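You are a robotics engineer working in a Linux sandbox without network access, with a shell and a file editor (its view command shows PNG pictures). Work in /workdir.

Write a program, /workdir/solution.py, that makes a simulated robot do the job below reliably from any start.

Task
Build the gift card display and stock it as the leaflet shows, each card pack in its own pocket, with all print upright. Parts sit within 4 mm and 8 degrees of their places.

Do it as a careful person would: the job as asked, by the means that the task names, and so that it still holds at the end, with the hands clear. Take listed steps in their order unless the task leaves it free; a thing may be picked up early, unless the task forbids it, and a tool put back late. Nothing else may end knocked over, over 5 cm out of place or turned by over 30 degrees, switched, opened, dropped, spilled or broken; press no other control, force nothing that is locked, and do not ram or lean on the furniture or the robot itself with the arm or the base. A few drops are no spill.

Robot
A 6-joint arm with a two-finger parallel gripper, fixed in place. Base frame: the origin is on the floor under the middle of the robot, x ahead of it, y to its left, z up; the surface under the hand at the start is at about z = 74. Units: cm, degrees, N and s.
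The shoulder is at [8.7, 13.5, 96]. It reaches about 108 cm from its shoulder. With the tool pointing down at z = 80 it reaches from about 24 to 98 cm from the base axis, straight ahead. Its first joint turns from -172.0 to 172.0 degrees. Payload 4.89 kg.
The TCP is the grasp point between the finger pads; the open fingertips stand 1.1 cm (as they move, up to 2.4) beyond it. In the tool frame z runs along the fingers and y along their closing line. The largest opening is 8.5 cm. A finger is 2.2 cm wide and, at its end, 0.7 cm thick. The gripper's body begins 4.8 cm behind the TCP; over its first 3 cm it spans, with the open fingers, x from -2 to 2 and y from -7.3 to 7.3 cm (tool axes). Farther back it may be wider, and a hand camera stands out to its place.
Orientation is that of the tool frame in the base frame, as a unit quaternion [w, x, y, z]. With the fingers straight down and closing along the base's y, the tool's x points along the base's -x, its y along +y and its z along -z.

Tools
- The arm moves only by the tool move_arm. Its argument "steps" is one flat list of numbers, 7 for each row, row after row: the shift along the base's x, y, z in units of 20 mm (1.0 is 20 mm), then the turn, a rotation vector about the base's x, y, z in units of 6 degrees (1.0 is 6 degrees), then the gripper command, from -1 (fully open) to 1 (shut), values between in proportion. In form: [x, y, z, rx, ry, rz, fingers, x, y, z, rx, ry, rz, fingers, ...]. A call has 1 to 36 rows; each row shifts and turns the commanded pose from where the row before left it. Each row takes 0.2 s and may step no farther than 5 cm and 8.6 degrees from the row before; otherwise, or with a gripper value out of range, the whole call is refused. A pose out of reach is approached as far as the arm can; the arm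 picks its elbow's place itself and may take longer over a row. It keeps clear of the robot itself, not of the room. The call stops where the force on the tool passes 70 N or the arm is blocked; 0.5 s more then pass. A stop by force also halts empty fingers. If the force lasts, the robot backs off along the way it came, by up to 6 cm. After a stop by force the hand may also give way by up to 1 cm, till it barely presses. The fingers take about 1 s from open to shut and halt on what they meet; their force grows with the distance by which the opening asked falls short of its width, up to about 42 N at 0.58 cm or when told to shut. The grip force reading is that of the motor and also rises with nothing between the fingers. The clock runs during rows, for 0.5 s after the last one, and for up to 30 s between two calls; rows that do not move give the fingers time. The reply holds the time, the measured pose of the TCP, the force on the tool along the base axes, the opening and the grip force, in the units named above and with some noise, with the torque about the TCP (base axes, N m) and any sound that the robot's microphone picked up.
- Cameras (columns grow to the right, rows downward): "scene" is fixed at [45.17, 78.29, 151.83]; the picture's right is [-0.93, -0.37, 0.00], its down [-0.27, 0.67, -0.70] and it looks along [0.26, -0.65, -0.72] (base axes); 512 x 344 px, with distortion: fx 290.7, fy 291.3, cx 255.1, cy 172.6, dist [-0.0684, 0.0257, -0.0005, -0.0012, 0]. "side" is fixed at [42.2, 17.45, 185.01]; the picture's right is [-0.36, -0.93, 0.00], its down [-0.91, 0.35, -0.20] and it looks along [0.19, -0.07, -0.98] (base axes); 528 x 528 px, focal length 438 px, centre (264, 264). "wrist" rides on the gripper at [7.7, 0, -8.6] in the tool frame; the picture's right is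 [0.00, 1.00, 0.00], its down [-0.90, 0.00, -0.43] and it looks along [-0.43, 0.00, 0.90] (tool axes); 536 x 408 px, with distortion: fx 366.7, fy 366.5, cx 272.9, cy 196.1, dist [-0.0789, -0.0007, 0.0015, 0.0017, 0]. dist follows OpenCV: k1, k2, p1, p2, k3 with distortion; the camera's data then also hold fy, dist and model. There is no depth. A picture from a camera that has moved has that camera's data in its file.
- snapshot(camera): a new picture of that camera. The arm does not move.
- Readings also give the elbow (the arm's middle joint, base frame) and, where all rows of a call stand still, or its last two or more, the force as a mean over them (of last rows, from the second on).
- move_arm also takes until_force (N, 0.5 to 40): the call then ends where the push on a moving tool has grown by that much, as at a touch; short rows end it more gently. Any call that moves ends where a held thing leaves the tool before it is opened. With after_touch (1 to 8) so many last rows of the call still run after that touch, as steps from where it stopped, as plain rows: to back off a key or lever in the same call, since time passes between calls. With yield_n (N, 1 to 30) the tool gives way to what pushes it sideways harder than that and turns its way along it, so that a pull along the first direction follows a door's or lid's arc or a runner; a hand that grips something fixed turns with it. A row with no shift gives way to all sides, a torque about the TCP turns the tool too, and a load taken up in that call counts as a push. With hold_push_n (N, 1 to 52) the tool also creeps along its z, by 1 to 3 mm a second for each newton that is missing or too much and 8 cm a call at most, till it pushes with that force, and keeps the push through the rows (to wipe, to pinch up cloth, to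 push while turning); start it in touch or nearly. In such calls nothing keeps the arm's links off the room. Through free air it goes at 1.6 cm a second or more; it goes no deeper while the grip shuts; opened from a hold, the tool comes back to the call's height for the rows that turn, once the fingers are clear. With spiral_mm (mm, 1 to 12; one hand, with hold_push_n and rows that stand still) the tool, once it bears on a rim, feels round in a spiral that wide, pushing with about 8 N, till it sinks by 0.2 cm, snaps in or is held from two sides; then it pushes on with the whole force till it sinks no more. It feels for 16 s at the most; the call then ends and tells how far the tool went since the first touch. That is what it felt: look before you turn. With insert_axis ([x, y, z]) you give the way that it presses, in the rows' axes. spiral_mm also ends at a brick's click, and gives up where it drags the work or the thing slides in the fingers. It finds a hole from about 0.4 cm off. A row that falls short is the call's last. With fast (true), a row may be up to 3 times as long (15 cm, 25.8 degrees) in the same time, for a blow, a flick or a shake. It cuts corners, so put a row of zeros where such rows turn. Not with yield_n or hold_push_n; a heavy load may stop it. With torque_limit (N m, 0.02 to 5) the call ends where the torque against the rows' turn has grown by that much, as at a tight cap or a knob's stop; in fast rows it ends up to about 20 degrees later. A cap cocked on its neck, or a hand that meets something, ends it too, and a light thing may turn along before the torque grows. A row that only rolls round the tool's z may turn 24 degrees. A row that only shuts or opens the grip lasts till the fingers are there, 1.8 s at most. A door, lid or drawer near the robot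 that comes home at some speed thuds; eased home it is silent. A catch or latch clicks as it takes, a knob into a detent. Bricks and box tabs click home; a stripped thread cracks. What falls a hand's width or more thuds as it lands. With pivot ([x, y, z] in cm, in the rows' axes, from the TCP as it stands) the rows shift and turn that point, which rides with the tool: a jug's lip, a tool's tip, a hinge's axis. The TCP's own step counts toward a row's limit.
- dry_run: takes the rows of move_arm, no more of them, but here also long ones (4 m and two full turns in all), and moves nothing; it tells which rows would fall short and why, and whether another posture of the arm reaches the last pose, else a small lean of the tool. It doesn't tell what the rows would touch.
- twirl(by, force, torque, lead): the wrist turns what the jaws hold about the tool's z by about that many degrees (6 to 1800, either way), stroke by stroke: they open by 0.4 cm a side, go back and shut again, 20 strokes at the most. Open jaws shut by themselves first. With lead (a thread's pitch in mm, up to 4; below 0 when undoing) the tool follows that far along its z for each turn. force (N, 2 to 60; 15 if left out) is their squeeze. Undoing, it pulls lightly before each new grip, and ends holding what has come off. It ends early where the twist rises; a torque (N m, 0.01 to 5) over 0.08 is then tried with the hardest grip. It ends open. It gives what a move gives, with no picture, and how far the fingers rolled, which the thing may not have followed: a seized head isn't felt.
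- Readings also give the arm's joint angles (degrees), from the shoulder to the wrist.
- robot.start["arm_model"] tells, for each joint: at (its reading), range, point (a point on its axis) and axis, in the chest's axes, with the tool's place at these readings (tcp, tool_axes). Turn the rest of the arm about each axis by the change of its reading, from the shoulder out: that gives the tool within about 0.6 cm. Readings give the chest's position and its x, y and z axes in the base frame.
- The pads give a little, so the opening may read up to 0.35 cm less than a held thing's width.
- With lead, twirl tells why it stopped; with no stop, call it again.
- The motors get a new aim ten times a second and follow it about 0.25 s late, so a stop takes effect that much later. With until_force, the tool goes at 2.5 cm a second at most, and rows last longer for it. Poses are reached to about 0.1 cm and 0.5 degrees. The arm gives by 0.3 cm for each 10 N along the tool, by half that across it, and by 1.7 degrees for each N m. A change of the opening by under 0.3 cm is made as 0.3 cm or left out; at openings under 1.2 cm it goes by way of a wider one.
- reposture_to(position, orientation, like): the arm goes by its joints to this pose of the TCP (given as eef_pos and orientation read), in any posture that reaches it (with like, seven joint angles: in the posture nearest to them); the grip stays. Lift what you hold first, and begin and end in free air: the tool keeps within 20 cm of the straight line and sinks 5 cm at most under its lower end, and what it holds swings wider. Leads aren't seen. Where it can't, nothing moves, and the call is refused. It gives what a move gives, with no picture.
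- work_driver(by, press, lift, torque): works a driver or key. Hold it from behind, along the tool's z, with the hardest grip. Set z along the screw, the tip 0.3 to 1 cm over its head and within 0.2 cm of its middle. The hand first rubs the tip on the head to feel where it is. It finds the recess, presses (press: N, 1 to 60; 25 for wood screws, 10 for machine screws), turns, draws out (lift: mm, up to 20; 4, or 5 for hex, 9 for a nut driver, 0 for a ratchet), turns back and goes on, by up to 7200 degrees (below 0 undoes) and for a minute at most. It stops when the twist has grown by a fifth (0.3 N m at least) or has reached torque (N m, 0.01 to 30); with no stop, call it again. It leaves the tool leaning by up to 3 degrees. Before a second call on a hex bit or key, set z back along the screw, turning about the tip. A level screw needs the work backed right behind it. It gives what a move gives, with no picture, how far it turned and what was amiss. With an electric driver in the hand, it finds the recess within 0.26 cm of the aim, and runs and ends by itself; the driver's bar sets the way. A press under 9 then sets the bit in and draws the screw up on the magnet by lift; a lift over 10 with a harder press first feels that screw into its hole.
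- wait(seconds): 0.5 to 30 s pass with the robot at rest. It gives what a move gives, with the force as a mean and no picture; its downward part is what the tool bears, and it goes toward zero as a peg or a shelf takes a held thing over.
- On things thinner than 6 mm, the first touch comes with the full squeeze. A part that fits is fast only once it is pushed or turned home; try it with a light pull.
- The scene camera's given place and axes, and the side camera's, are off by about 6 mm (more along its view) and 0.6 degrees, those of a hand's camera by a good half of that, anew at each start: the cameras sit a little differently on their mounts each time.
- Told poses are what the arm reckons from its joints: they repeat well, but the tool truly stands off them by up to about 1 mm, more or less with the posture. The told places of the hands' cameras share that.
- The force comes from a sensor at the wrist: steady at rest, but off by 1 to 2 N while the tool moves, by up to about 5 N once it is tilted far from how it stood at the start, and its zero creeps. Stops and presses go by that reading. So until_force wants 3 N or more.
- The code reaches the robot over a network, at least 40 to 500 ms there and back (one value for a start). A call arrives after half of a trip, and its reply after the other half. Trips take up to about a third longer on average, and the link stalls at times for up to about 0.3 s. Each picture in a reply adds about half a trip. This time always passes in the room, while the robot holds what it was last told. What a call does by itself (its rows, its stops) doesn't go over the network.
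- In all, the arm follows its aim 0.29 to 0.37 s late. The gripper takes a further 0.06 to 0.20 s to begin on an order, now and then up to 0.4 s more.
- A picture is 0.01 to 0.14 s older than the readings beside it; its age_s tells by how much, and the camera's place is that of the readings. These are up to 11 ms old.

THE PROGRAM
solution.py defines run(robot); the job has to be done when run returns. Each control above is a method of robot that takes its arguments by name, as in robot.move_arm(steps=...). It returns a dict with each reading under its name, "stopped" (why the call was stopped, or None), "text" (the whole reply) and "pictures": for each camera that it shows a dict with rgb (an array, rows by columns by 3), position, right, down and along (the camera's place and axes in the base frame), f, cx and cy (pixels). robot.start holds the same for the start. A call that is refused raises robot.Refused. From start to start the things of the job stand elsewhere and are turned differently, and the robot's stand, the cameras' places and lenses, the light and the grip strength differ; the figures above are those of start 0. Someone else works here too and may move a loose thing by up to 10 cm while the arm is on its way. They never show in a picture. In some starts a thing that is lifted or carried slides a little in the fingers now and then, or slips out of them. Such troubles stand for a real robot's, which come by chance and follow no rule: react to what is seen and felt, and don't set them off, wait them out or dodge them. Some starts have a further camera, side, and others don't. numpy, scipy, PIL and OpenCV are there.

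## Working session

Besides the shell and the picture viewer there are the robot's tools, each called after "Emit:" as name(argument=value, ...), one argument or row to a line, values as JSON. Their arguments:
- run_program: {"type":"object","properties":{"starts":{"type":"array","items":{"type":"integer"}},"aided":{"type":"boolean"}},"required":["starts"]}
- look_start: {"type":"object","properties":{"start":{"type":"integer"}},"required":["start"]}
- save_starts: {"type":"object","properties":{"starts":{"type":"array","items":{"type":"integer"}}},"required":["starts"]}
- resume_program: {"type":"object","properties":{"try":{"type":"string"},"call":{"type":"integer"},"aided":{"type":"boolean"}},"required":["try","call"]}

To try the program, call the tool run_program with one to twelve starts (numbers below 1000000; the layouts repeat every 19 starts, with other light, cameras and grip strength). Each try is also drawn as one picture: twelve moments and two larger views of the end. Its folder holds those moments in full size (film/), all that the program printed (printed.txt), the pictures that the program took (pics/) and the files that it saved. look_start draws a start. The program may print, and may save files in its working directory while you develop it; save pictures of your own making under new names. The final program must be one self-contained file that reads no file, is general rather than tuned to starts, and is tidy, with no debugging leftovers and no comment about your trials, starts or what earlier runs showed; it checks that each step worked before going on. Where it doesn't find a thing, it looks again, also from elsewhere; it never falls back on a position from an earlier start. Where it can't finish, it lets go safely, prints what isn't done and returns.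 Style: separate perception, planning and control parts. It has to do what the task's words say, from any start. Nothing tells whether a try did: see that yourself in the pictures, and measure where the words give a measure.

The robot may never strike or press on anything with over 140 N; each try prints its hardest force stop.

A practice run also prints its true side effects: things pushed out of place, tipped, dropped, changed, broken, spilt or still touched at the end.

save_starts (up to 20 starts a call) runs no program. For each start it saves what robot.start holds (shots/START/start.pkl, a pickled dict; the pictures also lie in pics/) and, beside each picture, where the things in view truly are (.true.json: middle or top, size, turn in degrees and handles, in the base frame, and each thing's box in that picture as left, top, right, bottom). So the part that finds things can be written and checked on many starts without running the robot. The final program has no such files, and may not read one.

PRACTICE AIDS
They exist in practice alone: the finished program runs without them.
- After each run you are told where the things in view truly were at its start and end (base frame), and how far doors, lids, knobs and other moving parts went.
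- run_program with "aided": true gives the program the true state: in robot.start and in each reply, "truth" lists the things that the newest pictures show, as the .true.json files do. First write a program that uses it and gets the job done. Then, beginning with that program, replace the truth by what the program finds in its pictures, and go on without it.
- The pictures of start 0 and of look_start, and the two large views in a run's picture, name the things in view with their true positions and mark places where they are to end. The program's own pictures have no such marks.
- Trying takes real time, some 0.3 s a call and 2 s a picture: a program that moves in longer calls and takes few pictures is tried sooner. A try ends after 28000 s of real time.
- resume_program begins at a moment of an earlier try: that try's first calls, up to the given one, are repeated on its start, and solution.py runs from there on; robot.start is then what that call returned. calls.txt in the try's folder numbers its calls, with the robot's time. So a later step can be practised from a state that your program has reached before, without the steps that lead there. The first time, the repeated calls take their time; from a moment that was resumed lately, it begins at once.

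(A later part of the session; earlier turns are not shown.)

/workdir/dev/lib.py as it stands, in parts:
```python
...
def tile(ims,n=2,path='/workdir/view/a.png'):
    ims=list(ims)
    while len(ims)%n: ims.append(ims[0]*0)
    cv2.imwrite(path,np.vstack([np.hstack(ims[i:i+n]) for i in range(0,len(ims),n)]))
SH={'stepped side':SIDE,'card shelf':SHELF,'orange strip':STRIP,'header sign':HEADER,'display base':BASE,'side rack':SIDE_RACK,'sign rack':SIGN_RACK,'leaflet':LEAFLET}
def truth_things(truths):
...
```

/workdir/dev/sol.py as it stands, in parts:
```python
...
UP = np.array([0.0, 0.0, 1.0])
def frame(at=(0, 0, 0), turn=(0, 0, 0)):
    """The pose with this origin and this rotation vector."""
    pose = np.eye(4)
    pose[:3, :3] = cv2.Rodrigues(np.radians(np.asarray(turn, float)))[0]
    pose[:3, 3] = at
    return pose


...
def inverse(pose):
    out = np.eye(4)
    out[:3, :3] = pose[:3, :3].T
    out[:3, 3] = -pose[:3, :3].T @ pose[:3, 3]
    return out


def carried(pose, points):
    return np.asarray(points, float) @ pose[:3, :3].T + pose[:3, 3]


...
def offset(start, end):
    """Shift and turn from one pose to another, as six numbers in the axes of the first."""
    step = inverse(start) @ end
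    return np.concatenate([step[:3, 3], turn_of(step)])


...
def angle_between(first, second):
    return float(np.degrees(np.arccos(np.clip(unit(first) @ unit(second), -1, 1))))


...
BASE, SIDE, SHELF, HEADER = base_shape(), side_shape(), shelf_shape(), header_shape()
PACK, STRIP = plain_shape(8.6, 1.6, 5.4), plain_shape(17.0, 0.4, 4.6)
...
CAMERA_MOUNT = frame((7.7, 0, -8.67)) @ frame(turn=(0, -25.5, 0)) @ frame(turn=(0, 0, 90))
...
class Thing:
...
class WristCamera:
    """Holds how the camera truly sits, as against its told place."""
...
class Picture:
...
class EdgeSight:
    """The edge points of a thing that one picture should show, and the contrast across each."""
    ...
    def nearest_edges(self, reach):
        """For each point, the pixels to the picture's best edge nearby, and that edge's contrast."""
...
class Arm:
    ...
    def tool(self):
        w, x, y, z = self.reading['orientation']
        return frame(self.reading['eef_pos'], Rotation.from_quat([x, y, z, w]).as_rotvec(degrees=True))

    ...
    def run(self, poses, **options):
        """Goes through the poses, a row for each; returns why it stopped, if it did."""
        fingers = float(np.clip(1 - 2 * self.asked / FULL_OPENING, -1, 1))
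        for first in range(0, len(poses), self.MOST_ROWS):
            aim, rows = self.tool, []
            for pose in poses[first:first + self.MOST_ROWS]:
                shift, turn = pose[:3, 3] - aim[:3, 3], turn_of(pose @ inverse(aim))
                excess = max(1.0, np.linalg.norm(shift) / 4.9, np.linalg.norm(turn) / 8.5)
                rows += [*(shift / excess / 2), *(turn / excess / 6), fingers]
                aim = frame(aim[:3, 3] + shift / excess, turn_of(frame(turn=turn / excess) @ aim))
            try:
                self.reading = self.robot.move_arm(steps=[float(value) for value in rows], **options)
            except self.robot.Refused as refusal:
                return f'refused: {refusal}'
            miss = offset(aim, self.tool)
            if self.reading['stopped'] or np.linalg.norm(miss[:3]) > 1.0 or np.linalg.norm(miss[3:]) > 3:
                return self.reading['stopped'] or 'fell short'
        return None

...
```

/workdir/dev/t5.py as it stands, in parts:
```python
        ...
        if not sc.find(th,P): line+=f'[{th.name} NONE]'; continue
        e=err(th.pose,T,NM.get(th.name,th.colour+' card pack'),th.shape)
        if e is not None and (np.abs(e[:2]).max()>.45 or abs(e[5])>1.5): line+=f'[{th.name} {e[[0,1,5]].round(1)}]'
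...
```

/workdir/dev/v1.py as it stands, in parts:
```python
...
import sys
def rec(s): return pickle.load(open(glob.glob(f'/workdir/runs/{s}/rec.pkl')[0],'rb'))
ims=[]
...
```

View /workdir/view/a.png

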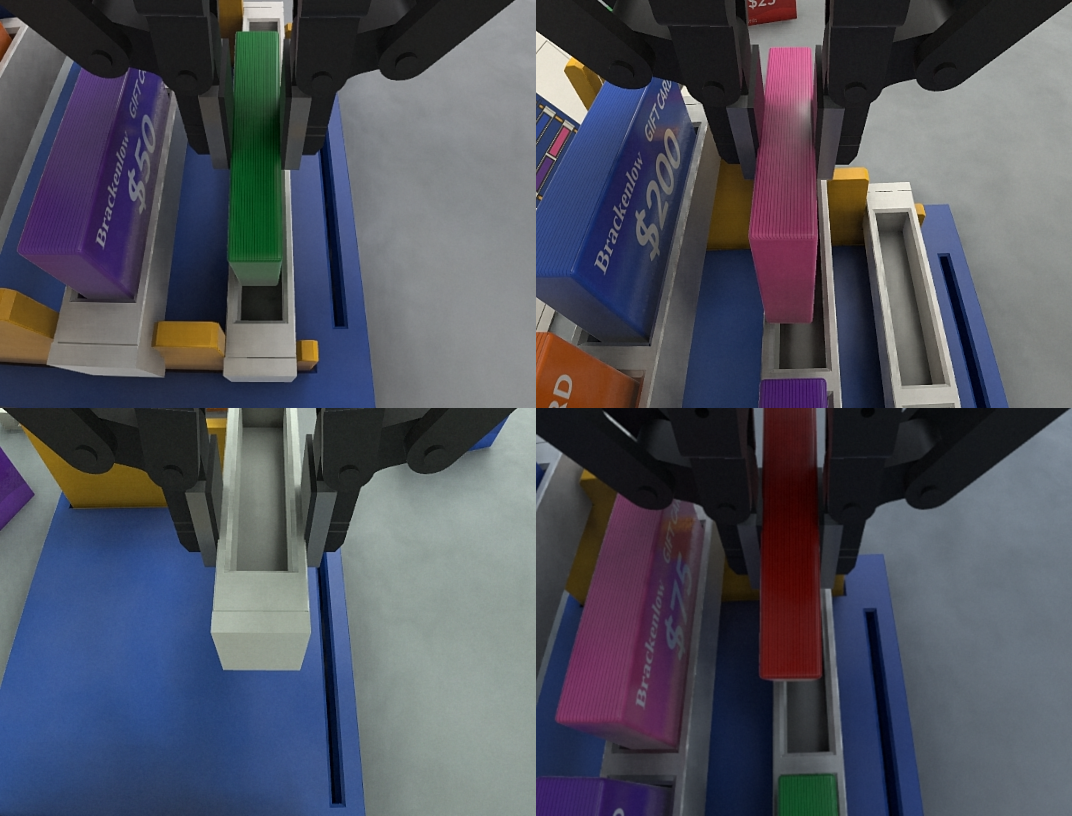

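```bash
cd /workdir/dev && cat > t9.py <<'E'
from lib import *
import sys
def rec(s): return pickle.load(open(f'/workdir/runs/{s}/rec.pkl','rb'))
NM={'side':'stepped side','shelf':'card shelf','strip':'orange strip','header':'header sign'}
def shape_of(n): return {'side':SIDE,'shelf':SHELF,'strip':STRIP,'header':HEADER,'base':BASE}.get(n,PACK)
def tool(r):
    w,x,y,z=r['orientation']; return frame(r['eef_pos'],Rotation.from_quat([x,y,z,w]).as_rotvec(degrees=True))
if __name__=='__main__':
  st,calls,fits=rec(sys.argv[1]); want=sys.argv[2]
  for n,things,others,motion,cerr,anchor,spread,op in fits:
    name,pose=things[0]
    if len(things)>1 or want not in name: continue
    est=motion@pose; c=carried(est,shape_of(name).middle)
    tn=NM.get(name,name.replace(' pack',' card pack'))
    tr=[t for t in calls[n-1][2].get('truth') or [] if t['name']==tn]
    if not tr: continue
    t=min(tr,key=lambda t:np.linalg.norm(t['centre']-c))
    T=tool([o for nm,k,o in calls[:n] if nm=='move_arm'][-1])
    print(n,name,'w',op[0],'true-est',np.round((t['centre']-c)@est[:3,:3],2),'tilt t/e',t['tilt'],round(angle_between(est[:3,2],UP),1),'true in tool',np.round(carried(inverse(T),t['centre']),1))
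E
export OMP_NUM_THREADS=1; python t9.py 009_start50 shelf; python t9.py 009_start42 green; python t9.py 009_start44 pink;  python t9.py 009_start51 red;  python t9.py 009_start47 blue
```

```text
76 shelf w 8.5 true-est [ 0.03 -0.02 -0.15] tilt t/e 0 0.0 true in tool [0.  0.  9.2]
83 shelf w 2.6 true-est [ 7.21 -0.06  0.07] tilt t/e 0 4.4 true in tool [-7.1 -0.   2.2]
253 green pack w 8.5 true-est [ 0.14  0.03 -0.11] tilt t/e 0 0.0 true in tool [ 0.1  0.  10.1]
260 green pack w 1.6 true-est [-0.23 -0.08 -0.36] tilt t/e 1 1.6 true in tool [ 0. -0.  4.]
262 green pack w 1.6 true-est [-0.42 -0.21 -0.56] tilt t/e 2 2.0 true in tool [0.1 0.  4. ]
265 green pack w 1.6 true-est [-0.76 -0.19 -1.06] tilt t/e 11 3.2 true in tool [-0.1 -0.   3.9]
267 green pack w 1.6 true-est [-1.06 -0.19 -1.17] tilt t/e 11 0.9 true in tool [-0.2 -0.   3.9]
269 green pack w 1.6 true-est [-1.3  -0.23 -1.35] tilt t/e 10 1.6 true in tool [-0.2 -0.1  3.9]
275 green pack w 1.6 true-est [-1.37 -0.28 -1.48] tilt t/e 17 2.3 true in tool [-0.3 -0.1  3.8]
277 green pack w 1.6 true-est [-1.58 -0.35 -1.59] tilt t/e 17 3.4 true in tool [-0.3 -0.1  3.7]
204 pink pack w 8.5 true-est [-0.1  -0.01  0.01] tilt t/e 0 0.0 true in tool [ 0.1 -0.  10. ]
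211 pink pack w 1.6 true-est [ 0.01 -0.03 -0.3 ] tilt t/e 0 2.2 true in tool [ 0.3 -0.   3.6]
213 pink pack w 1.6 true-est [ 0.28  0.03 -0.57] tilt t/e 2 2.0 true in tool [ 0.2 -0.   3.6]
217 pink pack w 1.6 true-est [ 0.52  0.01 -0.8 ] tilt t/e 5 0.8 true in tool [ 0.1 -0.1  3.7]
219 pink pack w 1.6 true-est [ 0.32  0.01 -0.64] tilt t/e 5 1.6 true in tool [ 0.2 -0.1  3.7]
221 pink pack w 1.6 true-est [ 0.53  0.12 -0.79] tilt t/e 4 2.1 true in tool [ 0.2 -0.   3.6]
228 pink pack w 1.6 true-est [ 0.69  0.07 -0.81] tilt t/e 1 5.0 true in tool [ 0.3 -0.1  3.5]
230 pink pack w 1.6 true-est [ 0.71  0.1  -0.85] tilt t/e 1 5.1 true in tool [ 0.3 -0.1  3.5]
232 pink pack w 1.6 true-est [ 0.96  0.21 -0.97] tilt t/e 5 2.4 true in tool [ 0.3 -0.   3.5]
239 pink pack w 1.6 true-est [ 1.13  0.17 -0.82] tilt t/e 2 0.7 true in tool [ 0.5 -0.1  3.3]
241 pink pack w 1.6 true-est [ 1.06  0.16 -0.75] tilt t/e 2 0.8 true in tool [ 0.6 -0.1  3.2]
243 pink pack w 1.6 true-est [ 1.26  0.19 -0.86] tilt t/e 2 1.4 true in tool [ 0.6 -0.1  3.3]
249 pink pack w 1.6 true-est [ 1.61  0.24 -1.11] tilt t/e 3 2.0 true in tool [ 0.5 -0.   3.3]
251 pink pack w 1.6 true-est [ 1.67  0.28 -1.11] tilt t/e 3 2.4 true in tool [ 0.5 -0.   3.3]
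253 pink pack w 1.6 true-est [ 2.    0.32 -1.26] tilt t/e 4 1.2 true in tool [ 0.6 -0.   3.3]
260 pink pack w 1.6 true-est [1.99 0.27 0.77] tilt t/e 4 2.2 true in tool [0.2 0.  1.4]
237 red pack w 8.5 true-est [-0.    0.04  0.01] tilt t/e 0 0.0 true in tool [-0.2  0.1 10.1]
245 red pack w 1.6 true-est [ 0.16  0.02 -0.33] tilt t/e 0 2.5 true in tool [ 0.1 -0.   3.5]
247 red pack w 1.6 true-est [ 0.41  0.12 -0.55] tilt t/e 2 2.3 true in tool [ 0.  -0.   3.6]
250 red pack w 1.6 true-est [ 0.53  0.11 -0.74] tilt t/e 14 7.0 true in tool [-0.2 -0.   3.4]
252 red pack w 1.6 true-est [ 0.98  0.13 -1.17] tilt t/e 14 3.0 true in tool [-0.2 -0.   3.4]
254 red pack w 1.6 true-est [ 1.09  0.11 -1.19] tilt t/e 11 1.1 true in tool [-0.2 -0.   3.3]
261 red pack w 1.6 true-est [ 1.28  0.07 -1.42] tilt t/e 14 0.4 true in tool [-0.2 -0.1  3.4]
263 red pack w 1.6 true-est [ 1.43  0.09 -1.51] tilt t/e 14 0.8 true in tool [-0.2 -0.1  3.3]
265 red pack w 1.6 true-est [ 1.52  0.12 -1.57] tilt t/e 14 1.0 true in tool [-0.2 -0.1  3.4]
272 red pack w 1.6 true-est [ 1.23  0.03 -0.04] tilt t/e 18 3.3 true in tool [ 0.2 -0.   1.4]
274 red pack w 1.6 true-est [ 1.59  0.14 -0.06] tilt t/e 18 7.5 true in tool [ 0.2 -0.   1.5]
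276 red pack w 1.6 true-est [1.96 0.05 0.27] tilt t/e 18 2.2 true in tool [0.  0.  1.4]
279 red pack w 1.6 true-est [2.15 0.12 0.58] tilt t/e 3 1.3 true in tool [-0.3  0.   1.3]
155 blue pack w 8.5 true-est [-0.09  0.03  0.04] tilt t/e 0 0.0 true in tool [ 0. -0. 10.]
162 blue pack w 1.6 true-est [ 0.11  0.03 -0.25] tilt t/e 1 3.8 true in tool [ 0.2 -0.   3.5]
164 blue pack w 1.6 true-est [ 0.39 -0.01 -0.55] tilt t/e 4 2.1 true in tool [ 0.2 -0.   3.5]
167 blue pack w 1.6 true-est [ 0.62 -0.02 -0.76] tilt t/e 14 6.5 true in tool [ 0.  -0.1  3.4]
169 blue pack w 1.6 true-est [ 0.35  0.09 -0.41] tilt t/e 14 9.0 true in tool [-0.1  0.   3.4]
171 blue pack w 1.6 true-est [ 0.51  0.01 -0.55] tilt t/e 4 1.8 true in tool [-0.  -0.   3.4]
175 blue pack w 1.6 true-est [ 0.45 -0.03 -0.56] tilt t/e 14 5.5 true in tool [-0.1 -0.   3.3]
177 blue pack w 1.6 true-est [ 0.15  0.   -0.29] tilt t/e 14 8.6 true in tool [-0.1 -0.1  3.4]
179 blue pack w 1.6 true-est [ 0.3   0.1  -0.41] tilt t/e 6 1.4 true in tool [-0.2  0.   3.4]
184 blue pack w 1.6 true-est [ 0.34 -0.01 -0.17] tilt t/e 12 2.4 true in tool [-0.2 -0.   3.3]
186 blue pack w 1.6 true-est [0.11 0.04 0.03] tilt t/e 12 6.5 true in tool [-0.3 -0.1  3.3]
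188 blue pack w 1.6 true-est [0.15 0.11 0.23] tilt t/e 5 0.5 true in tool [-0.3  0.   3.2]
193 blue pack w 1.6 true-est [ 0.33  0.1  -0.03] tilt t/e 14 2.9 true in tool [-0.4  0.   3.1]
195 blue pack w 1.6 true-est [0.2  0.08 0.33] tilt t/e 13 7.0 true in tool [-0.4 -0.   3.1]
197 blue pack w 1.6 true-est [0.05 0.09 0.25] tilt t/e 6 2.5 true in tool [-0.4 -0.   3.1]
203 blue pack w 1.6 true-est [0.19 0.07 0.  ] tilt t/e 13 0.5 true in tool [-0.5 -0.   2.9]
205 blue pack w 1.6 true-est [0.2  0.12 0.42] tilt t/e 13 4.6 true in tool [-0.5  0.   2.9]
207 blue pack w 1.6 true-est [0.16 0.08 0.15] tilt t/e 8 0.4 true in tool [-0.6 -0.   2.9]
211 blue pack w 1.6 true-est [ 0.06  0.08 -0.08] tilt t/e 14 0.7 true in tool [-0.6 -0.   2.8]
```

```bash
cd /workdir/dev && cat > t10.py <<'E'
from t9 import *
# first in-hand fit of each carry: prior (from the grasp) against truth and against the fit
for d in sorted(glob.glob('/workdir/runs/'+sys.argv[1]+'/rec.pkl')):
    st,calls,fits=pickle.load(open(d,'rb')); last=None; out=[]
    for n,things,others,motion,cerr,anchor,spread,op in fits:
        name,pose=things[0]
        if len(things)>1 or name=='base': continue
        if op[0]>8: last=None; continue
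        if last is not None or spread[4]<5: continue
        last=name
        c=carried(pose,shape_of(name).middle); tn=NM.get(name,name.replace(' pack',' card pack'))
        tr=[t for t in calls[n-1][2].get('truth') or [] if t['name']==tn]
        if not tr: continue
        t=min(tr,key=lambda t:np.linalg.norm(t['centre']-c)); e=(t['centre']-c)@pose[:3,:3]
        if np.linalg.norm(e)>0.25 or t['tilt']>1: out.append(f"{name} #{n} {np.round(e,1)} tilt {t['tilt']} fit {np.round(offset(pose,motion@pose),1)}")
    print(d.split('/')[-2],'; '.join(out))
E
OMP_NUM_THREADS=1 python t10.py '00[89]_*'; for s in 40 41 46; do echo "=== $s"; tac ../runs/009_start$s/log.txt | sed '/^transfer/q' | tac | grep -E "^transfer|take|measure|15 t|fit (side|header)" | cut -c1-140| head -14; done; tac ../runs/009_start43/log.txt | sed '/^transfer/q' | tac | cut -c1-150
```

```text
008_start20 blue pack #158 [-0.1  0.3  0.2] tilt 0 fit [-0.1  0.1  0.1 -0.2  0.9 -0.3]
008_start24 side #55 [ 0.  -0.  -1.4] tilt 0 fit [-0.1 -0.  -0.8  0.  -0.2 -0.1]
008_start26 
008_start29 
009_start40 side #35 [-0.2 -0.1  0.3] tilt 0 fit [-0.2 -0.   0.4  0.1 -0.1 -0. ]
009_start41 
009_start42 side #35 [-0.   0.  -0.3] tilt 0 fit [ 0.   0.  -0.   0.1 -0.2  0.1]; shelf #121 [-0.1  0.1 -0.6] tilt 0 fit [-0.1  0.  -0.3 -0.  -0.5  0.2]; green pack #260 [ 0.1 -0.  -0.5] tilt 1 fit [ 0.4  0.1 -0.2  0.1 -2.  -0.2]
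009_start43 shelf #96 [ 0.  -0.  -0.5] tilt 0 fit [ 0.1 -0.  -0.3  0.1  0.2 -0.1]; orange pack #142 [ 0.  -0.1 -0.5] tilt 1 fit [ 0.  -0.1 -0.6  0.1  1.5  0.2]; blue pack #163 [-0.1 -0.  -0.4] tilt 1 fit [-0.   0.1 -0.6  0.4  0.7  0.5]
009_start44 side #35 [-0.1  0.1 -0.6] tilt 1 fit [ 0.1  0.  -0.4 -0.4 -0.8  0. ]; side #55 [-0.1  0.  -0.3] tilt 0 fit [ 0.   0.  -0.  -0.  -0.1  0.2]; shelf #77 [-0.1 -0.1 -0.2] tilt 0 fit [-0.   0.1  0.1 -0.1 -0.7  0.1]; shelf #120 [-0.2  0.  -0.2] tilt 0 fit [-0.1  0.1  0.1 -0.1 -0.6  0.1]
009_start45 
009_start46 red pack #269 [-0.3  0.1  0. ] tilt 0 fit [-0.1  0.   0.1 -0.1 -0.5 -0.1]
009_start47 
009_start48 side #54 [ 0.1  0.  -1.6] tilt 0 fit [ 0.4  0.1 -0.7 -0.3 -2.9 -0.1]
009_start50 shelf #83 [ 7.1  0.  -0.1] tilt 0 fit [-0.2 -0.   0.4  0.   4.4  0.8]
009_start51 shelf #80 [-0.1 -0.1 -0.2] tilt 0 fit [ 0.  -0.  -0.2  0.1  1.8  0.3]
=== 40
transfer: side tips [-1.65  0.   -7.9   0.    0.    0.  ] roll 0 open 2.8 back 4.0 | hover 2.4 rel 0.0 back 4.0 (0.4s)
    fit sidex1 [-0.07  0.1  -0.01 -0.32 -0.   -0.48] sup 0.93 of 142
take: hold [ -1.66   0.05 -10.36  -0.09   0.15   0.06] (16.0s)
    fit sidex1 [ 0.17 -0.02 -0.44 -0.08 -0.12  0.02] sup 0.93 of 87
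measure: part-seat [-0.03  0.1   3.23  0.32  0.07  0.03] (2.2s)
    fit sidex1 [ 0.    0.   -0.   -0.03  0.13  0.  ] sup 0.94 of 88
measure: part-seat [ 0.18 -0.    1.95 -0.16  0.14  0.02] (1.2s)
  #38 move_arm 9r 15 t=85.4 p=[80.0, 17.07, 86.91] F=[-1.6, -1.2, 0.6] T=[0.14, -0.03, 0.02] w=0.81 g=31.2 stopped in row 5: the force on th
    fit sidex1 [ 0.   -0.   -0.   -0.    0.09  0.02] sup 0.96 of 89
measure: part-seat [ 0.18  0.01  1.83 -0.18  0.13 -0.06] (1.3s)
    fit sidex1 [ 0.   -0.    0.    0.04  0.09  0.01] sup 0.95 of 89
measure: part-seat [ 0.2   0.02  2.71 -0.2   0.17 -0.07] (1.1s)
    fit sidex1 [-0.    0.01 -0.   -0.   -0.04 -0.02] sup 0.94 of 88
measure: part-seat [ 0.1  -0.09  2.06 -0.22  0.13  0.02] (1.2s)
=== 41
transfer: header tips [ 5.2  0.  -7.6  0.   0.   0. ] roll 0 open 2.4 back 4.0 | hover 3.9 rel 0.0 back 4.0 (0.1s)
    fit headerx1 [ 0.02 -0.03  0.    0.08 -0.01  0.1 ] sup 0.97 of 62
take: hold [  5.21   0.03 -10.05   0.08   0.2   -0.02] (11.3s)
    fit headerx1 [ 0.09 -0.1  -0.37 -0.07 -0.31 -0.02] sup 0.90 of 35
measure: part-seat [-0.05  0.    5.08  0.26 -0.18  0.57] (1.1s)
    fit headerx1 [ 0.04 -0.01 -0.3  -0.07 -0.06  0.05] sup 0.94 of 33
measure: part-seat [-0.08  0.01  4.22 -0.08  0.06  0.02] (1.1s)
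  #279 move_arm 14r 15 t=609.0 p=[70.07, -2.97, 96.31] F=[0.2, 0.1, 1.8] T=[-0.08, 0.01, 0.08] w=0.38 g=31.9 stopped in row 14: the force on
    fit headerx1 [ 0.    0.   -0.02  0.09 -0.   -0.09] sup 0.91 of 33
measure: part-seat [ 0.09  0.04  0.73 -0.17 -0.22  0.19] (1.6s)
    fit headerx1 [-0.    0.   -0.01 -0.08 -0.07  0.06] sup 0.94 of 33
measure: part-seat [ 0.06  0.11  4.68 -0.08  0.05  0.14] (1.2s)
    fit headerx1 [ 0.01 -0.01 -0.08 -0.01 -0.04  0.07] sup 0.94 of 33
measure: part-seat [ 0.02  0.    4.03 -0.06  0.05  0.09] (1.2s)
=== 46
transfer: header tips [  -5.2    0.    -7.6   -0.    -0.  -180. ] roll 0 open 2.4 back 4.0 | hover 4.0 rel 0.0 back 4.0 (0.1s)
    fit headerx1 [ 0.03 -0.14 -0.01 -0.48 -0.01  0.3 ] sup 0.95 of 62
take: hold [   5.29   -0.01  -10.04    0.43    0.25 -179.94] (15.5s)
    fit headerx1 [ 0.07  0.01 -0.45 -0.05 -0.03  0.05] sup 0.82 of 31
measure: part-seat [ 0.05  0.12  5.36 -0.01  0.3  -0.28] (1.4s)
    fit headerx1 [ 0.03 -0.   -0.45  0.01 -0.11 -0.  ] sup 0.85 of 31
measure: part-seat [ 0.02 -0.01  4.57 -0.13  0.41  0.23] (1.4s)
  #343 move_arm 14r 15 t=741.6 p=[64.98, -13.16, 96.3] F=[-0.1, -0.9, 0.9] T=[0.12, -0.03, 0.03] w=0.41 g=23.8 stopped in row 14: the force 
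    fit headerx1 [ 0.01  0.   -0.09 -0.01 -0.16 -0.02] sup 0.93 of 27
measure: part-seat [-0.07  0.08  1.08  0.15  0.3  -0.16] (1.7s)
    fit headerx1 [ 0.05 -0.01 -0.84  0.   -0.19  0.07] sup 0.90 of 29
measure: part-seat [ 0.02  0.16  5.64  0.06  0.54 -0.28] (1.8s)
    fit headerx1 [-0.   -0.    0.   -0.01 -0.01 -0.01] sup 0.90 of 29
measure: part-seat [-0.01  0.05  3.98  0.02 -0.15 -0.27] (1.7s)
transfer: strip tips [  -2.     0.    -3.6   -0.    -0.  -180. ] roll 0 open 2.4 back 2.0 | hover 2.4 rel 1.3 back 2.0 (0.4s)
  #278 move_arm 21r  t=657.4 p=[71.83, 31.77, 86.61] F=[-0.4, 0.2, -0.5] T=[-0.03, -0.05, 0.02] w=8.52 g=0.1 
  #279 snap 73
    fit stripx1 [ 0.03  0.   -0.04  0.19 -0.    0.1 ] sup 0.96 of 45
  #280 move_arm 2r  t=660.2 p=[71.83, 31.77, 86.63] F=[-0.1, 0.2, -0.3] T=[-0.05, -0.01, 0.02] w=2.44 g=0.1 
  #281 move_arm 5r  t=662.3 p=[71.79, 31.8, 82.54] F=[-0.4, -0.1, -0.1] T=[0.01, -0.06, 0.01] w=2.44 g=0.0 
  #282 move_arm 4r 8 t=664.1 p=[71.9, 31.72, 80.54] F=[-0.1, 0.0, -0.3] T=[0.0, -0.01, 0.01] w=2.44 g=0.0 
  #283 move_arm 2r  t=666.2 p=[71.91, 31.74, 80.58] F=[-0.1, 0.1, -0.2] T=[-0.02, 0.0, 0.01] w=0.4 g=20.4 
  #284 move_arm 8r  t=668.9 p=[71.89, 31.75, 82.94] F=[-0.4, -0.2, -0.9] T=[0.03, -0.05, -0.01] w=0.4 g=20.4 
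take: hold [  2.04   0.07  -6.09   0.02  -0.4  179.98] (13.4s)
  #285 move_arm 32r  t=676.4 p=[54.11, 0.02, 83.89] F=[-0.1, 0.1, -0.8] T=[-0.02, 0.0, 0.01] w=0.4 g=20.3 
  #286 snap 74
    fit stripx1 [ 0.47 -0.01 -0.33  0.   -1.66 -0.09] sup 0.93 of 26
    fit basex13 [-0.03 -0.1   0.01 -0.   -0.02  0.09] sup 0.80 of 189
measure: part-seat [ 0.32  0.12  3.57 -0.28  1.49 -0.11] (1.1s)
  #287 move_arm 6r  t=679.8 p=[53.94, 0.52, 82.85] F=[0.1, 0.3, 1.1] T=[0.22, 0.02, 0.02] w=0.4 g=20.4 
  #288 snap 75
    fit stripx1 [ 0.04  0.01  0.12  0.01  3.57 -0.11] sup 0.93 of 26
    fit basex13 [-0.01 -0.03  0.03  0.    0.01  0.02] sup 0.66 of 150
measure: part-seat [ 0.24  0.    2.28  0.14 -3.2   0.37] (1.5s)
  #289 move_arm 5r  t=682.6 p=[53.92, 0.47, 82.78] F=[0.4, 0.2, -0.5] T=[-0.04, 0.05, 0.01] w=0.4 g=20.2 
  #290 move_arm 4r 15 t=684.5 p=[54.02, 0.44, 82.01] F=[0.2, -1.0, 2.9] T=[0.23, 0.02, 0.04] w=0.4 g=20.2 
  #291 snap 76
    fit stripx1 [-0.07 -0.    0.05  0.   -1.18  0.06] sup 0.92 of 23
    fit basex13 [-0.01 -0.02  0.   -0.03 -0.03 -0.  ] sup 0.70 of 144
measure: part-seat [-0.17  0.06  1.47 -0.21  1.61 -0.15] (1.7s)
  #292 move_arm 2r  t=687.0 p=[54.01, 0.45, 81.91] F=[-0.6, -0.1, 0.2] T=[0.0, -0.07, 0.01] w=1.27 g=0.1 
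  #293 move_arm 5r  t=689.1 p=[53.93, 0.36, 83.88] F=[0.2, 0.3, -0.5] T=[-0.05, 0.03, 0.0] w=1.27 g=0.1 
  #294 move_arm 11r  t=692.3 p=[53.9, 0.37, 98.98] F=[-0.1, 0.2, -0.7] T=[-0.03, -0.01, 0.0] w=1.27 g=0.1 
  #295 move_arm 2r  t=694.8 p=[53.9, 0.37, 98.97] F=[0.3, 0.5, -0.8] T=[-0.08, 0.04, 0.0] w=8.52 g=0.1 
put: ok (33.9s)
  #296 move_arm 17r  t=699.3 p=[44.36, 2.03, 97.77] F=[-0.4, -0.3, -0.1] T=[0.05, -0.05, 0.01] w=8.52 g=0.0 
  #297 snap 77
    fit basex13 [ 0.07  0.23 -0.04 -0.05  0.02 -0.11] sup 0.80 of 712
    fit stripx1 [-0.5  -0.01  0.65  0.09  0.7   0.09] sup 0.47 of 51
check: == strip [0. 0. 0. 0. 0. 0.] (4.3s)
```

```bash
cd /workdir/dev && sed -n 27,62p ../runs/009_start40/log.txt | cut -c1-140; OMP_NUM_THREADS=1 python t9.py 009_start40 side | head -6; grep -n -B12 -A12 "met something" ../runs/009_start46/log.txt | cut -c1-150
```

```text
transfer: side tips [-1.65  0.   -7.9   0.    0.    0.  ] roll 0 open 2.8 back 4.0 | hover 2.4 rel 0.0 back 4.0 (0.4s)
  #27 move_arm 20r  t=59.3 p=[90.38, -25.65, 92.87] F=[-0.5, -0.5, 0.0] T=[0.04, -0.05, -0.02] w=8.52 g=0.1 
  #28 snap 13
    fit sidex1 [-0.07  0.1  -0.01 -0.32 -0.   -0.48] sup 0.93 of 142
  #29 move_arm 2r  t=62.6 p=[90.38, -25.63, 92.89] F=[-0.4, -0.3, 0.1] T=[0.01, -0.04, -0.01] w=2.85 g=0.0 
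  #30 move_arm 4r  t=64.5 p=[90.62, -25.62, 88.95] F=[0.0, -0.3, 0.6] T=[0.05, -0.01, 0.01] w=2.79 g=0.0 
  #31 move_arm 9r 8 t=67.5 p=[90.51, -25.54, 84.92] F=[-0.3, -1.1, 0.3] T=[0.14, -0.04, 0.0] w=2.79 g=0.0 
  #32 move_arm 2r  t=69.5 p=[90.51, -25.54, 84.95] F=[0.3, -0.6, -0.1] T=[0.06, 0.01, 0.05] w=0.81 g=30.7 
  #33 move_arm 8r  t=72.2 p=[90.53, -25.52, 87.31] F=[0.3, -0.9, -1.4] T=[0.11, 0.06, 0.0] w=0.81 g=30.9 
take: hold [ -1.66   0.05 -10.36  -0.09   0.15   0.06] (16.0s)
  #34 move_arm 29r  t=79.0 p=[79.81, 17.08, 88.32] F=[0.2, -0.9, -0.8] T=[0.11, 0.01, -0.02] w=0.81 g=31.2 
  #35 snap 14
    fit sidex1 [ 0.17 -0.02 -0.44 -0.08 -0.12  0.02] sup 0.93 of 87
    fit basex1 [-0.04 -0.01 -0.   -0.   -0.   -0.03] sup 0.91 of 21
measure: part-seat [-0.03  0.1   3.23  0.32  0.07  0.03] (2.2s)
  #36 move_arm 6r  t=82.9 p=[80.02, 17.0, 87.03] F=[0.2, -0.9, -1.1] T=[0.11, 0.0, 0.0] w=0.81 g=30.9 
  #37 snap 15
    fit sidex1 [ 0.    0.   -0.   -0.03  0.13  0.  ] sup 0.94 of 88
    fit basex1 [ 0.04 -0.01  0.01 -0.    0.    0.  ] sup 0.84 of 29
measure: part-seat [ 0.18 -0.    1.95 -0.16  0.14  0.02] (1.2s)
  #38 move_arm 9r 15 t=85.4 p=[80.0, 17.07, 86.91] F=[-1.6, -1.2, 0.6] T=[0.14, -0.03, 0.02] w=0.81 g=31.2 stopped in row 5: the force on th
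  #39 snap 16
    fit sidex1 [ 0.   -0.   -0.   -0.    0.09  0.02] sup 0.96 of 89
    fit basex1 [-0.03  0.01  0.02 -0.    0.    0.11] sup 0.94 of 29
measure: part-seat [ 0.18  0.01  1.83 -0.18  0.13 -0.06] (1.3s)
  #40 move_arm 5r  t=88.2 p=[80.02, 17.0, 87.81] F=[-0.4, -1.1, -1.8] T=[0.13, -0.07, -0.01] w=0.81 g=31.1 
  #41 snap 17
    fit sidex1 [ 0.   -0.    0.    0.04  0.09  0.01] sup 0.95 of 89
    fit basex1 [ 0.09 -0.04  0.   -0.   -0.    0.01] sup 0.64 of 31
measure: part-seat [ 0.2   0.02  2.71 -0.2   0.17 -0.07] (1.1s)
  #42 move_arm 5r  t=90.8 p=[79.91, 17.01, 87.15] F=[0.0, -0.1, -0.6] T=[-0.01, -0.02, -0.02] w=0.81 g=30.3 
  #43 snap 18
    fit sidex1 [-0.    0.01 -0.   -0.   -0.04 -0.02] sup 0.94 of 88
    fit basex1 [-0.13  0.04  0.    0.    0.   -0.08] sup 0.63 of 29
measure: part-seat [ 0.1  -0.09  2.06 -0.22  0.13  0.02] (1.2s)
  #44 move_arm 3r  t=93.1 p=[80.09, 17.0, 87.1] F=[0.0, -0.8, -0.6] T=[0.11, -0.03, 0.0] w=0.81 g=31.2 
28 side w 8.5 true-est [ 0.02 -0.01 -0.13] tilt t/e 0 0.1 true in tool [ 1.8  0.1 11. ]
35 side w 0.8 true-est [ 0.01 -0.04 -0.12] tilt t/e 0 0.3 true in tool [1.6 0.  3. ]
37 side w 0.8 true-est [ 0.1  -0.05 -0.05] tilt t/e 0 0.2 true in tool [1.5 0.  2.9]
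39 side w 0.8 true-est [ 0.   -0.   -0.15] tilt t/e 0 0.2 true in tool [1.6 0.  3. ]
41 side w 0.8 true-est [ 0.11 -0.02 -0.14] tilt t/e 0 0.3 true in tool [1.5 0.  3. ]
43 side w 0.8 true-est [ 0.07 -0.04 -0.09] tilt t/e 0 0.3 true in tool [1.5 0.  2.9]
176-  #115 snap 32
177-    fit basex4 [ 0.08 -0.1   0.07  0.   -0.02  0.08] sup 0.87 of 533
178-    fit shelfx1 [-0.06 -0.05  0.14  0.29  0.37  0.29] sup 0.96 of 100
179-check: == shelf 2 [-0.08  0.02  0.14  0.29  0.37  0.29] (4.6s)
180-transfer: shelf tips [  -0.     0.    -1.2   -0.    -0.  -180. ] roll 0 open 4.6 back 3.0 | hover 6.3 rel 0.0 back 3.0 (0.1s)
181-  #116 move_arm 17r  t=262.1 p=[58.69, 24.18, 84.61] F=[-0.1, -1.5, -0.1] T=[0.2, -0.02, 0.01] w=8.53 g=0.0 
182-  #117 snap 33
183-    fit shelfx1 [-0.04 -0.08  0.03 -0.    0.01  0.01] sup 0.87 of 93
184-  #118 move_arm 2r  t=264.9 p=[58.69, 24.16, 84.62] F=[-0.3, -1.0, -0.3] T=[0.14, -0.04, 0.0] w=4.64 g=0.0 
185-  #119 move_arm 4r  t=266.8 p=[58.7, 24.15, 80.72] F=[0.1, -1.0, 0.9] T=[0.14, 0.01, 0.03] w=4.64 g=0.0 
186-  #120 move_arm 7r 8 t=268.9 p=[58.72, 24.2, 79.34] F=[0.2, 0.0, 2.2] T=[0.02, 0.01, 0.03] w=4.64 g=0.3 stopped in row 6: the force on the tool ch
187-  #121 move_arm 5r  t=271.0 p=[58.64, 24.1, 80.62] F=[0.2, -1.0, -0.4] T=[0.15, 0.04, 0.0] w=4.64 g=0.1 
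188:take TROUBLE the fingers met something at the shelf
189-  #122 move_arm 2r  t=273.1 p=[58.64, 24.1, 80.61] F=[0.3, -0.8, -0.8] T=[0.11, 0.05, 0.0] w=8.53 g=0.1 
190-transfer: shelf tips [  -0.     0.    -1.2   -0.    -0.  -180. ] roll 0 open 4.6 back 3.0 | hover 6.3 rel 0.0 back 3.0 (0.1s)
191-  #123 move_arm 5r  t=275.3 p=[58.68, 24.17, 84.74] F=[-0.2, -1.1, -0.3] T=[0.16, -0.03, 0.01] w=8.53 g=0.1 
192-  #124 snap 34
193-    fit shelfx1 [ 0.1   0.75  0.03 -0.   -0.    0.39] sup 0.29 of 93
194-  #125 move_arm 12r  t=279.4 p=[51.79, 21.02, 106.08] F=[0.3, -0.7, -0.5] T=[0.08, 0.06, -0.01] w=8.53 g=0.1 
195-  #126 snap 35
196-  #127 move_arm 13r  t=283.8 p=[59.34, 16.65, 106.1] F=[0.2, -0.7, -0.1] T=[0.08, 0.05, 0.01] w=8.53 g=0.1 
197-  #128 snap 36
198-  #129 move_arm 22r  t=289.9 p=[53.49, 29.54, 106.06] F=[0.3, -1.1, 0.4] T=[0.15, 0.03, 0.01] w=8.53 g=0.2 
199-  #130 snap 37
200-    fit shelfx1 [-0.1   0.11  0.08 -0.03  0.01 -3.08] sup 0.95 of 421
```

```bash
cd /workdir/dev && cat > t11.py <<'E'
from t9 import *
for d in sorted(glob.glob('/workdir/runs/00[89]_*/rec.pkl')):
    st,calls,fits=pickle.load(open(d,'rb'))
    def told(p): return frame(p['position'],Rotation.from_matrix(np.array([p['right'],p['down'],p['along']]).T).as_rotvec(degrees=True))
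    o0=offset(CAMERA_MOUNT,inverse(tool(st))@told(st['pictures']['wrist']))
    os_=[]; last=st
    for nm,k,o in calls:
        if nm=='snapshot': os_.append(offset(CAMERA_MOUNT,inverse(tool(last))@told(o['pictures']['wrist'])))
        else: last=o
    print(d.split('/')[-2],np.round(o0,2),np.round(np.median(os_,0),2),np.round(np.std(os_,0),2),round(st['pictures']['wrist']['f']),st['pictures']['wrist']['rgb'].shape[:2])
E
OMP_NUM_THREADS=1 python t11.py
```

```text
008_start20 [-0.    0.02 -0.01  0.03 -0.05 -0.04] [-0.01  0.03 -0.01  0.04 -0.01 -0.04] [0.02 0.02 0.02 0.06 0.06 0.05] 367 (408, 536)
008_start24 [-0.04 -0.02 -0.02  0.06  0.09 -0.07] [-0.    0.01 -0.    0.03 -0.01 -0.06] [0.02 0.02 0.02 0.06 0.06 0.06] 367 (408, 536)
008_start26 [-0.05  0.02  0.01  0.02  0.02 -0.02] [-0.01  0.01 -0.    0.01 -0.02 -0.01] [0.02 0.02 0.02 0.04 0.05 0.04] 367 (408, 536)
008_start29 [-0.04  0.05 -0.03  0.13  0.   -0.07] [-0.01  0.04 -0.02  0.07  0.06 -0.01] [0.02 0.03 0.02 0.07 0.1  0.06] 367 (408, 536)
009_start40 [ 0.02  0.    0.43  0.01 -0.09  0.07] [ 0.    0.01  0.44  0.01 -0.05  0.07] [0.03 0.02 0.02 0.04 0.07 0.05] 367 (408, 536)
009_start41 [-0.01  0.06 -0.01  0.02  0.05 -0.1 ] [-0.    0.04 -0.01 -0.    0.04 -0.08] [0.03 0.03 0.02 0.05 0.06 0.05] 367 (408, 536)
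009_start42 [ 0.03  0.01 -0.03 -0.05 -0.05 -0.04] [-0.    0.03 -0.03 -0.03  0.    0.  ] [0.02 0.03 0.02 0.05 0.06 0.05] 367 (408, 536)
009_start43 [-0.04  0.01 -0.    0.04  0.02  0.03] [-0.01  0.02 -0.01  0.02 -0.02  0.03] [0.02 0.03 0.02 0.06 0.05 0.06] 367 (408, 536)
009_start44 [-0.    0.06  0.    0.08 -0.08  0.09] [ 0.    0.03  0.01  0.   -0.02  0.04] [0.02 0.03 0.02 0.1  0.05 0.05] 367 (408, 536)
009_start45 [ 0.05  0.02 -0.03  0.03 -0.01  0.06] [ 0.01  0.03 -0.03  0.06  0.02  0.04] [0.03 0.02 0.02 0.08 0.06 0.05] 367 (408, 536)
009_start46 [-0.02  0.04 -0.01 -0.01  0.02  0.14] [-0.    0.04 -0.   -0.02 -0.06  0.04] [0.03 0.03 0.02 0.05 0.07 0.06] 367 (408, 536)
009_start47 [-0.01  0.    0.   -0.08 -0.07 -0.07] [-0.    0.01  0.   -0.04  0.04 -0.04] [0.02 0.02 0.02 0.04 0.07 0.05] 367 (408, 536)
009_start48 [ 0.01  0.05 -0.01  0.11  0.12  0.05] [ 0.    0.04 -0.02  0.12  0.09  0.02] [0.02 0.03 0.02 0.13 0.09 0.06] 367 (408, 536)
009_start50 [-0.01  0.03 -0.02  0.   -0.01 -0.07] [ 0.    0.04 -0.    0.02  0.02 -0.04] [0.03 0.03 0.02 0.05 0.06 0.05] 367 (408, 536)
009_start51 [ 0.02  0.04 -0.01 -0.08  0.02 -0.04] [ 0.01  0.03 -0.01  0.    0.07 -0.02] [0.02 0.03 0.02 0.06 0.07 0.06] 367 (408, 536)
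```

```bash
cd /workdir/dev && cat > v2.py <<'E'
from t9 import *
def get(s,n):
    st,calls,fits=rec(s)
    f=[f for f in fits if f[0]==n and len(f[1])==1][0]
    cam=WristCamera(); cam.error=f[4]; cam.calibrated=True
    pic=Picture(calls[n-1][2]['pictures']['wrist'],cam,f[7][0])
    name,pose=f[1][0]
    return pic,Thing(name,shape_of(name),'',pose),f
def wire(pic,th,sc,box=None):
    im=np.clip(255*(pic.rgb[...,::-1]/255)**0.7,0,255).astype(np.uint8)
    im=cv2.resize(im,None,fx=sc,fy=sc,interpolation=cv2.INTER_CUBIC)
    s=EdgeSight(pic,th,[],4,th.pose)
    for p in s.pixels: cv2.circle(im,tuple(int(round(v)) for v in ((p+0.5)*sc-0.5)*8),9,(255,255,255),-1,cv2.LINE_AA,3)
    im=im[::-1,::-1]
    x0,x1,y0,y1=box
    return np.ascontiguousarray(im[y0*sc:y1*sc,x0*sc:x1*sc])
if __name__=='__main__':
    ims=[]
    for s,n in (('009_start44',211),('009_start51',245),('009_start47',162)):
        pic,th,f=get(s,n); ims.append(wire(pic,th,3,(200,330,20,380)))
    tile(ims,3)
E
OMP_NUM_THREADS=1 python v2.py
```

```text
(no output)
```

View /workdir/view/a.png

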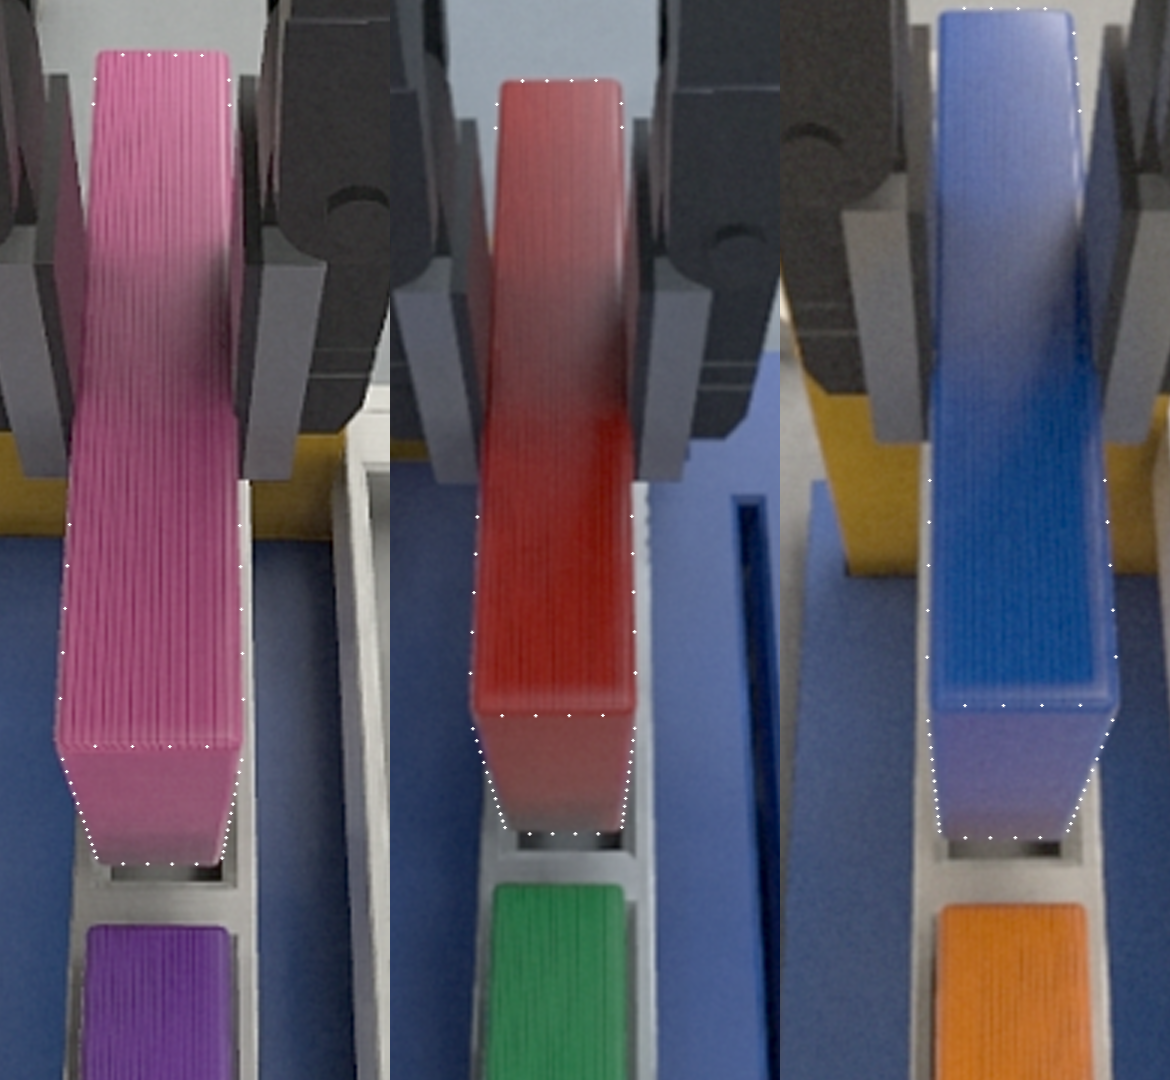

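```bash
cd /workdir/dev && cat > v3.py <<'E'
from v2 import *
ims=[]
for s,n in (('009_start44',211),('009_start51',245),('009_start47',162)):
    pic,th,f=get(s,n)
    sg=EdgeSight(pic,th,[],4,f[5]); m,c=sg.nearest_edges(2.0)
    print(s,'grain',round(pic.grain,2))
    for e in np.unique(sg.numbers):
        k=sg.numbers==e
        print('  edge',e,PACK.directions[PACK.edge_numbers==e][0],PACK.points[PACK.edge_numbers==e].mean(0).round(1),'n',k.sum(),'w',sg.weights[k].mean().round(2),'outer',sg.outer[k].mean().round(1),'miss',np.round(np.median(m[k]),2),'nrm',sg.normals[k][0].round(1),'c',np.round(np.median(c[k])))
    print(offset(f[5],f[3]@f[5]))
    th.pose=f[3]@th.pose; ims.append(wire(pic,th,2,(200,330,0,380)))
tile(ims,3)
E
OMP_NUM_THREADS=1 python v3.py
```

```text
009_start44 grain 1.64
  edge 2 [-1.  0.  0.] [ 0.  -0.8  5.4] n 7 w 0.94 outer 1.0 miss 0.26 nrm [ 1. -0.] c 25.0
  edge 3 [ 0.  0. -1.] [-4.3 -0.8  2.7] n 12 w 0.72 outer 1.0 miss 0.32 nrm [1.  0.2] c 16.0
  edge 6 [-1.  0.  0.] [0.  0.8 5.4] n 7 w 0.94 outer 1.0 miss 1.35 nrm [1.  0.1] c 21.0
  edge 7 [ 0.  0. -1.] [-4.3  0.8  2.7] n 12 w 0.72 outer 1.0 miss 0.71 nrm [ 0.9 -0.3] c 12.0
  edge 8 [0. 1. 0.] [-4.3  0.   0. ] n 4 w 1.0 outer 1.0 miss -0.48 nrm [-0.  1.] c 5.0
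  edge 10 [0. 1. 0.] [4.3 0.  5.4] n 4 w 1.0 outer 1.0 miss 1.71 nrm [-0.  1.] c 13.0
  edge 11 [0. 1. 0.] [-4.3  0.   5.4] n 4 w 1.0 outer 0.0 miss 0.15 nrm [-0.  1.] c 4.0
[ 0.15  -0.029 -0.315  0.878  1.788 -0.123]
009_start51 grain 1.28
  edge 2 [-1.  0.  0.] [ 0.  -0.8  5.4] n 7 w 0.94 outer 1.0 miss -0.37 nrm [ 1. -0.] c 46.0
  edge 3 [ 0.  0. -1.] [-4.3 -0.8  2.7] n 12 w 0.72 outer 1.0 miss -0.53 nrm [1.  0.1] c 10.0
  edge 6 [-1.  0.  0.] [0.  0.8 5.4] n 7 w 0.94 outer 1.0 miss -0.25 nrm [1. 0.] c 16.0
  edge 7 [ 0.  0. -1.] [-4.3  0.8  2.7] n 12 w 0.72 outer 1.0 miss -1.15 nrm [ 1.  -0.3] c 13.0
  edge 8 [0. 1. 0.] [-4.3  0.   0. ] n 4 w 1.0 outer 1.0 miss 1.03 nrm [0. 1.] c 7.0
  edge 10 [0. 1. 0.] [4.3 0.  5.4] n 4 w 1.0 outer 1.0 miss 0.37 nrm [0. 1.] c 28.0
  edge 11 [0. 1. 0.] [-4.3  0.   5.4] n 4 w 1.0 outer 0.0 miss -0.75 nrm [0. 1.] c 4.0
[ 0.125 -0.055 -0.289  0.832  2.497 -0.085]
009_start47 grain 1.94
  edge 2 [-1.  0.  0.] [ 0.  -0.8  5.4] n 9 w 0.83 outer 1.0 miss -0.42 nrm [ 1.  -0.1] c 14.0
  edge 3 [ 0.  0. -1.] [-4.3 -0.8  2.7] n 12 w 0.72 outer 1.0 miss 0.3 nrm [0.9 0.4] c 14.0
  edge 6 [-1.  0.  0.] [0.  0.8 5.4] n 5 w 1.0 outer 1.0 miss -0.62 nrm [1. 0.] c 20.0
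  edge 7 [ 0.  0. -1.] [-4.3  0.8  2.7] n 12 w 0.72 outer 1.0 miss -0.37 nrm [ 1.  -0.1] c 14.0
  edge 8 [0. 1. 0.] [-4.3  0.   0. ] n 4 w 1.0 outer 1.0 miss -1.11 nrm [0. 1.] c 4.0
  edge 10 [0. 1. 0.] [4.3 0.  5.4] n 4 w 1.0 outer 1.0 miss -0.5 nrm [-0.  1.] c 14.0
  edge 11 [0. 1. 0.] [-4.3  0.   5.4] n 4 w 1.0 outer 0.0 miss -0.33 nrm [0. 1.] c 3.0
[ 0.08   0.011 -0.29   1.593  3.668  0.373]
```

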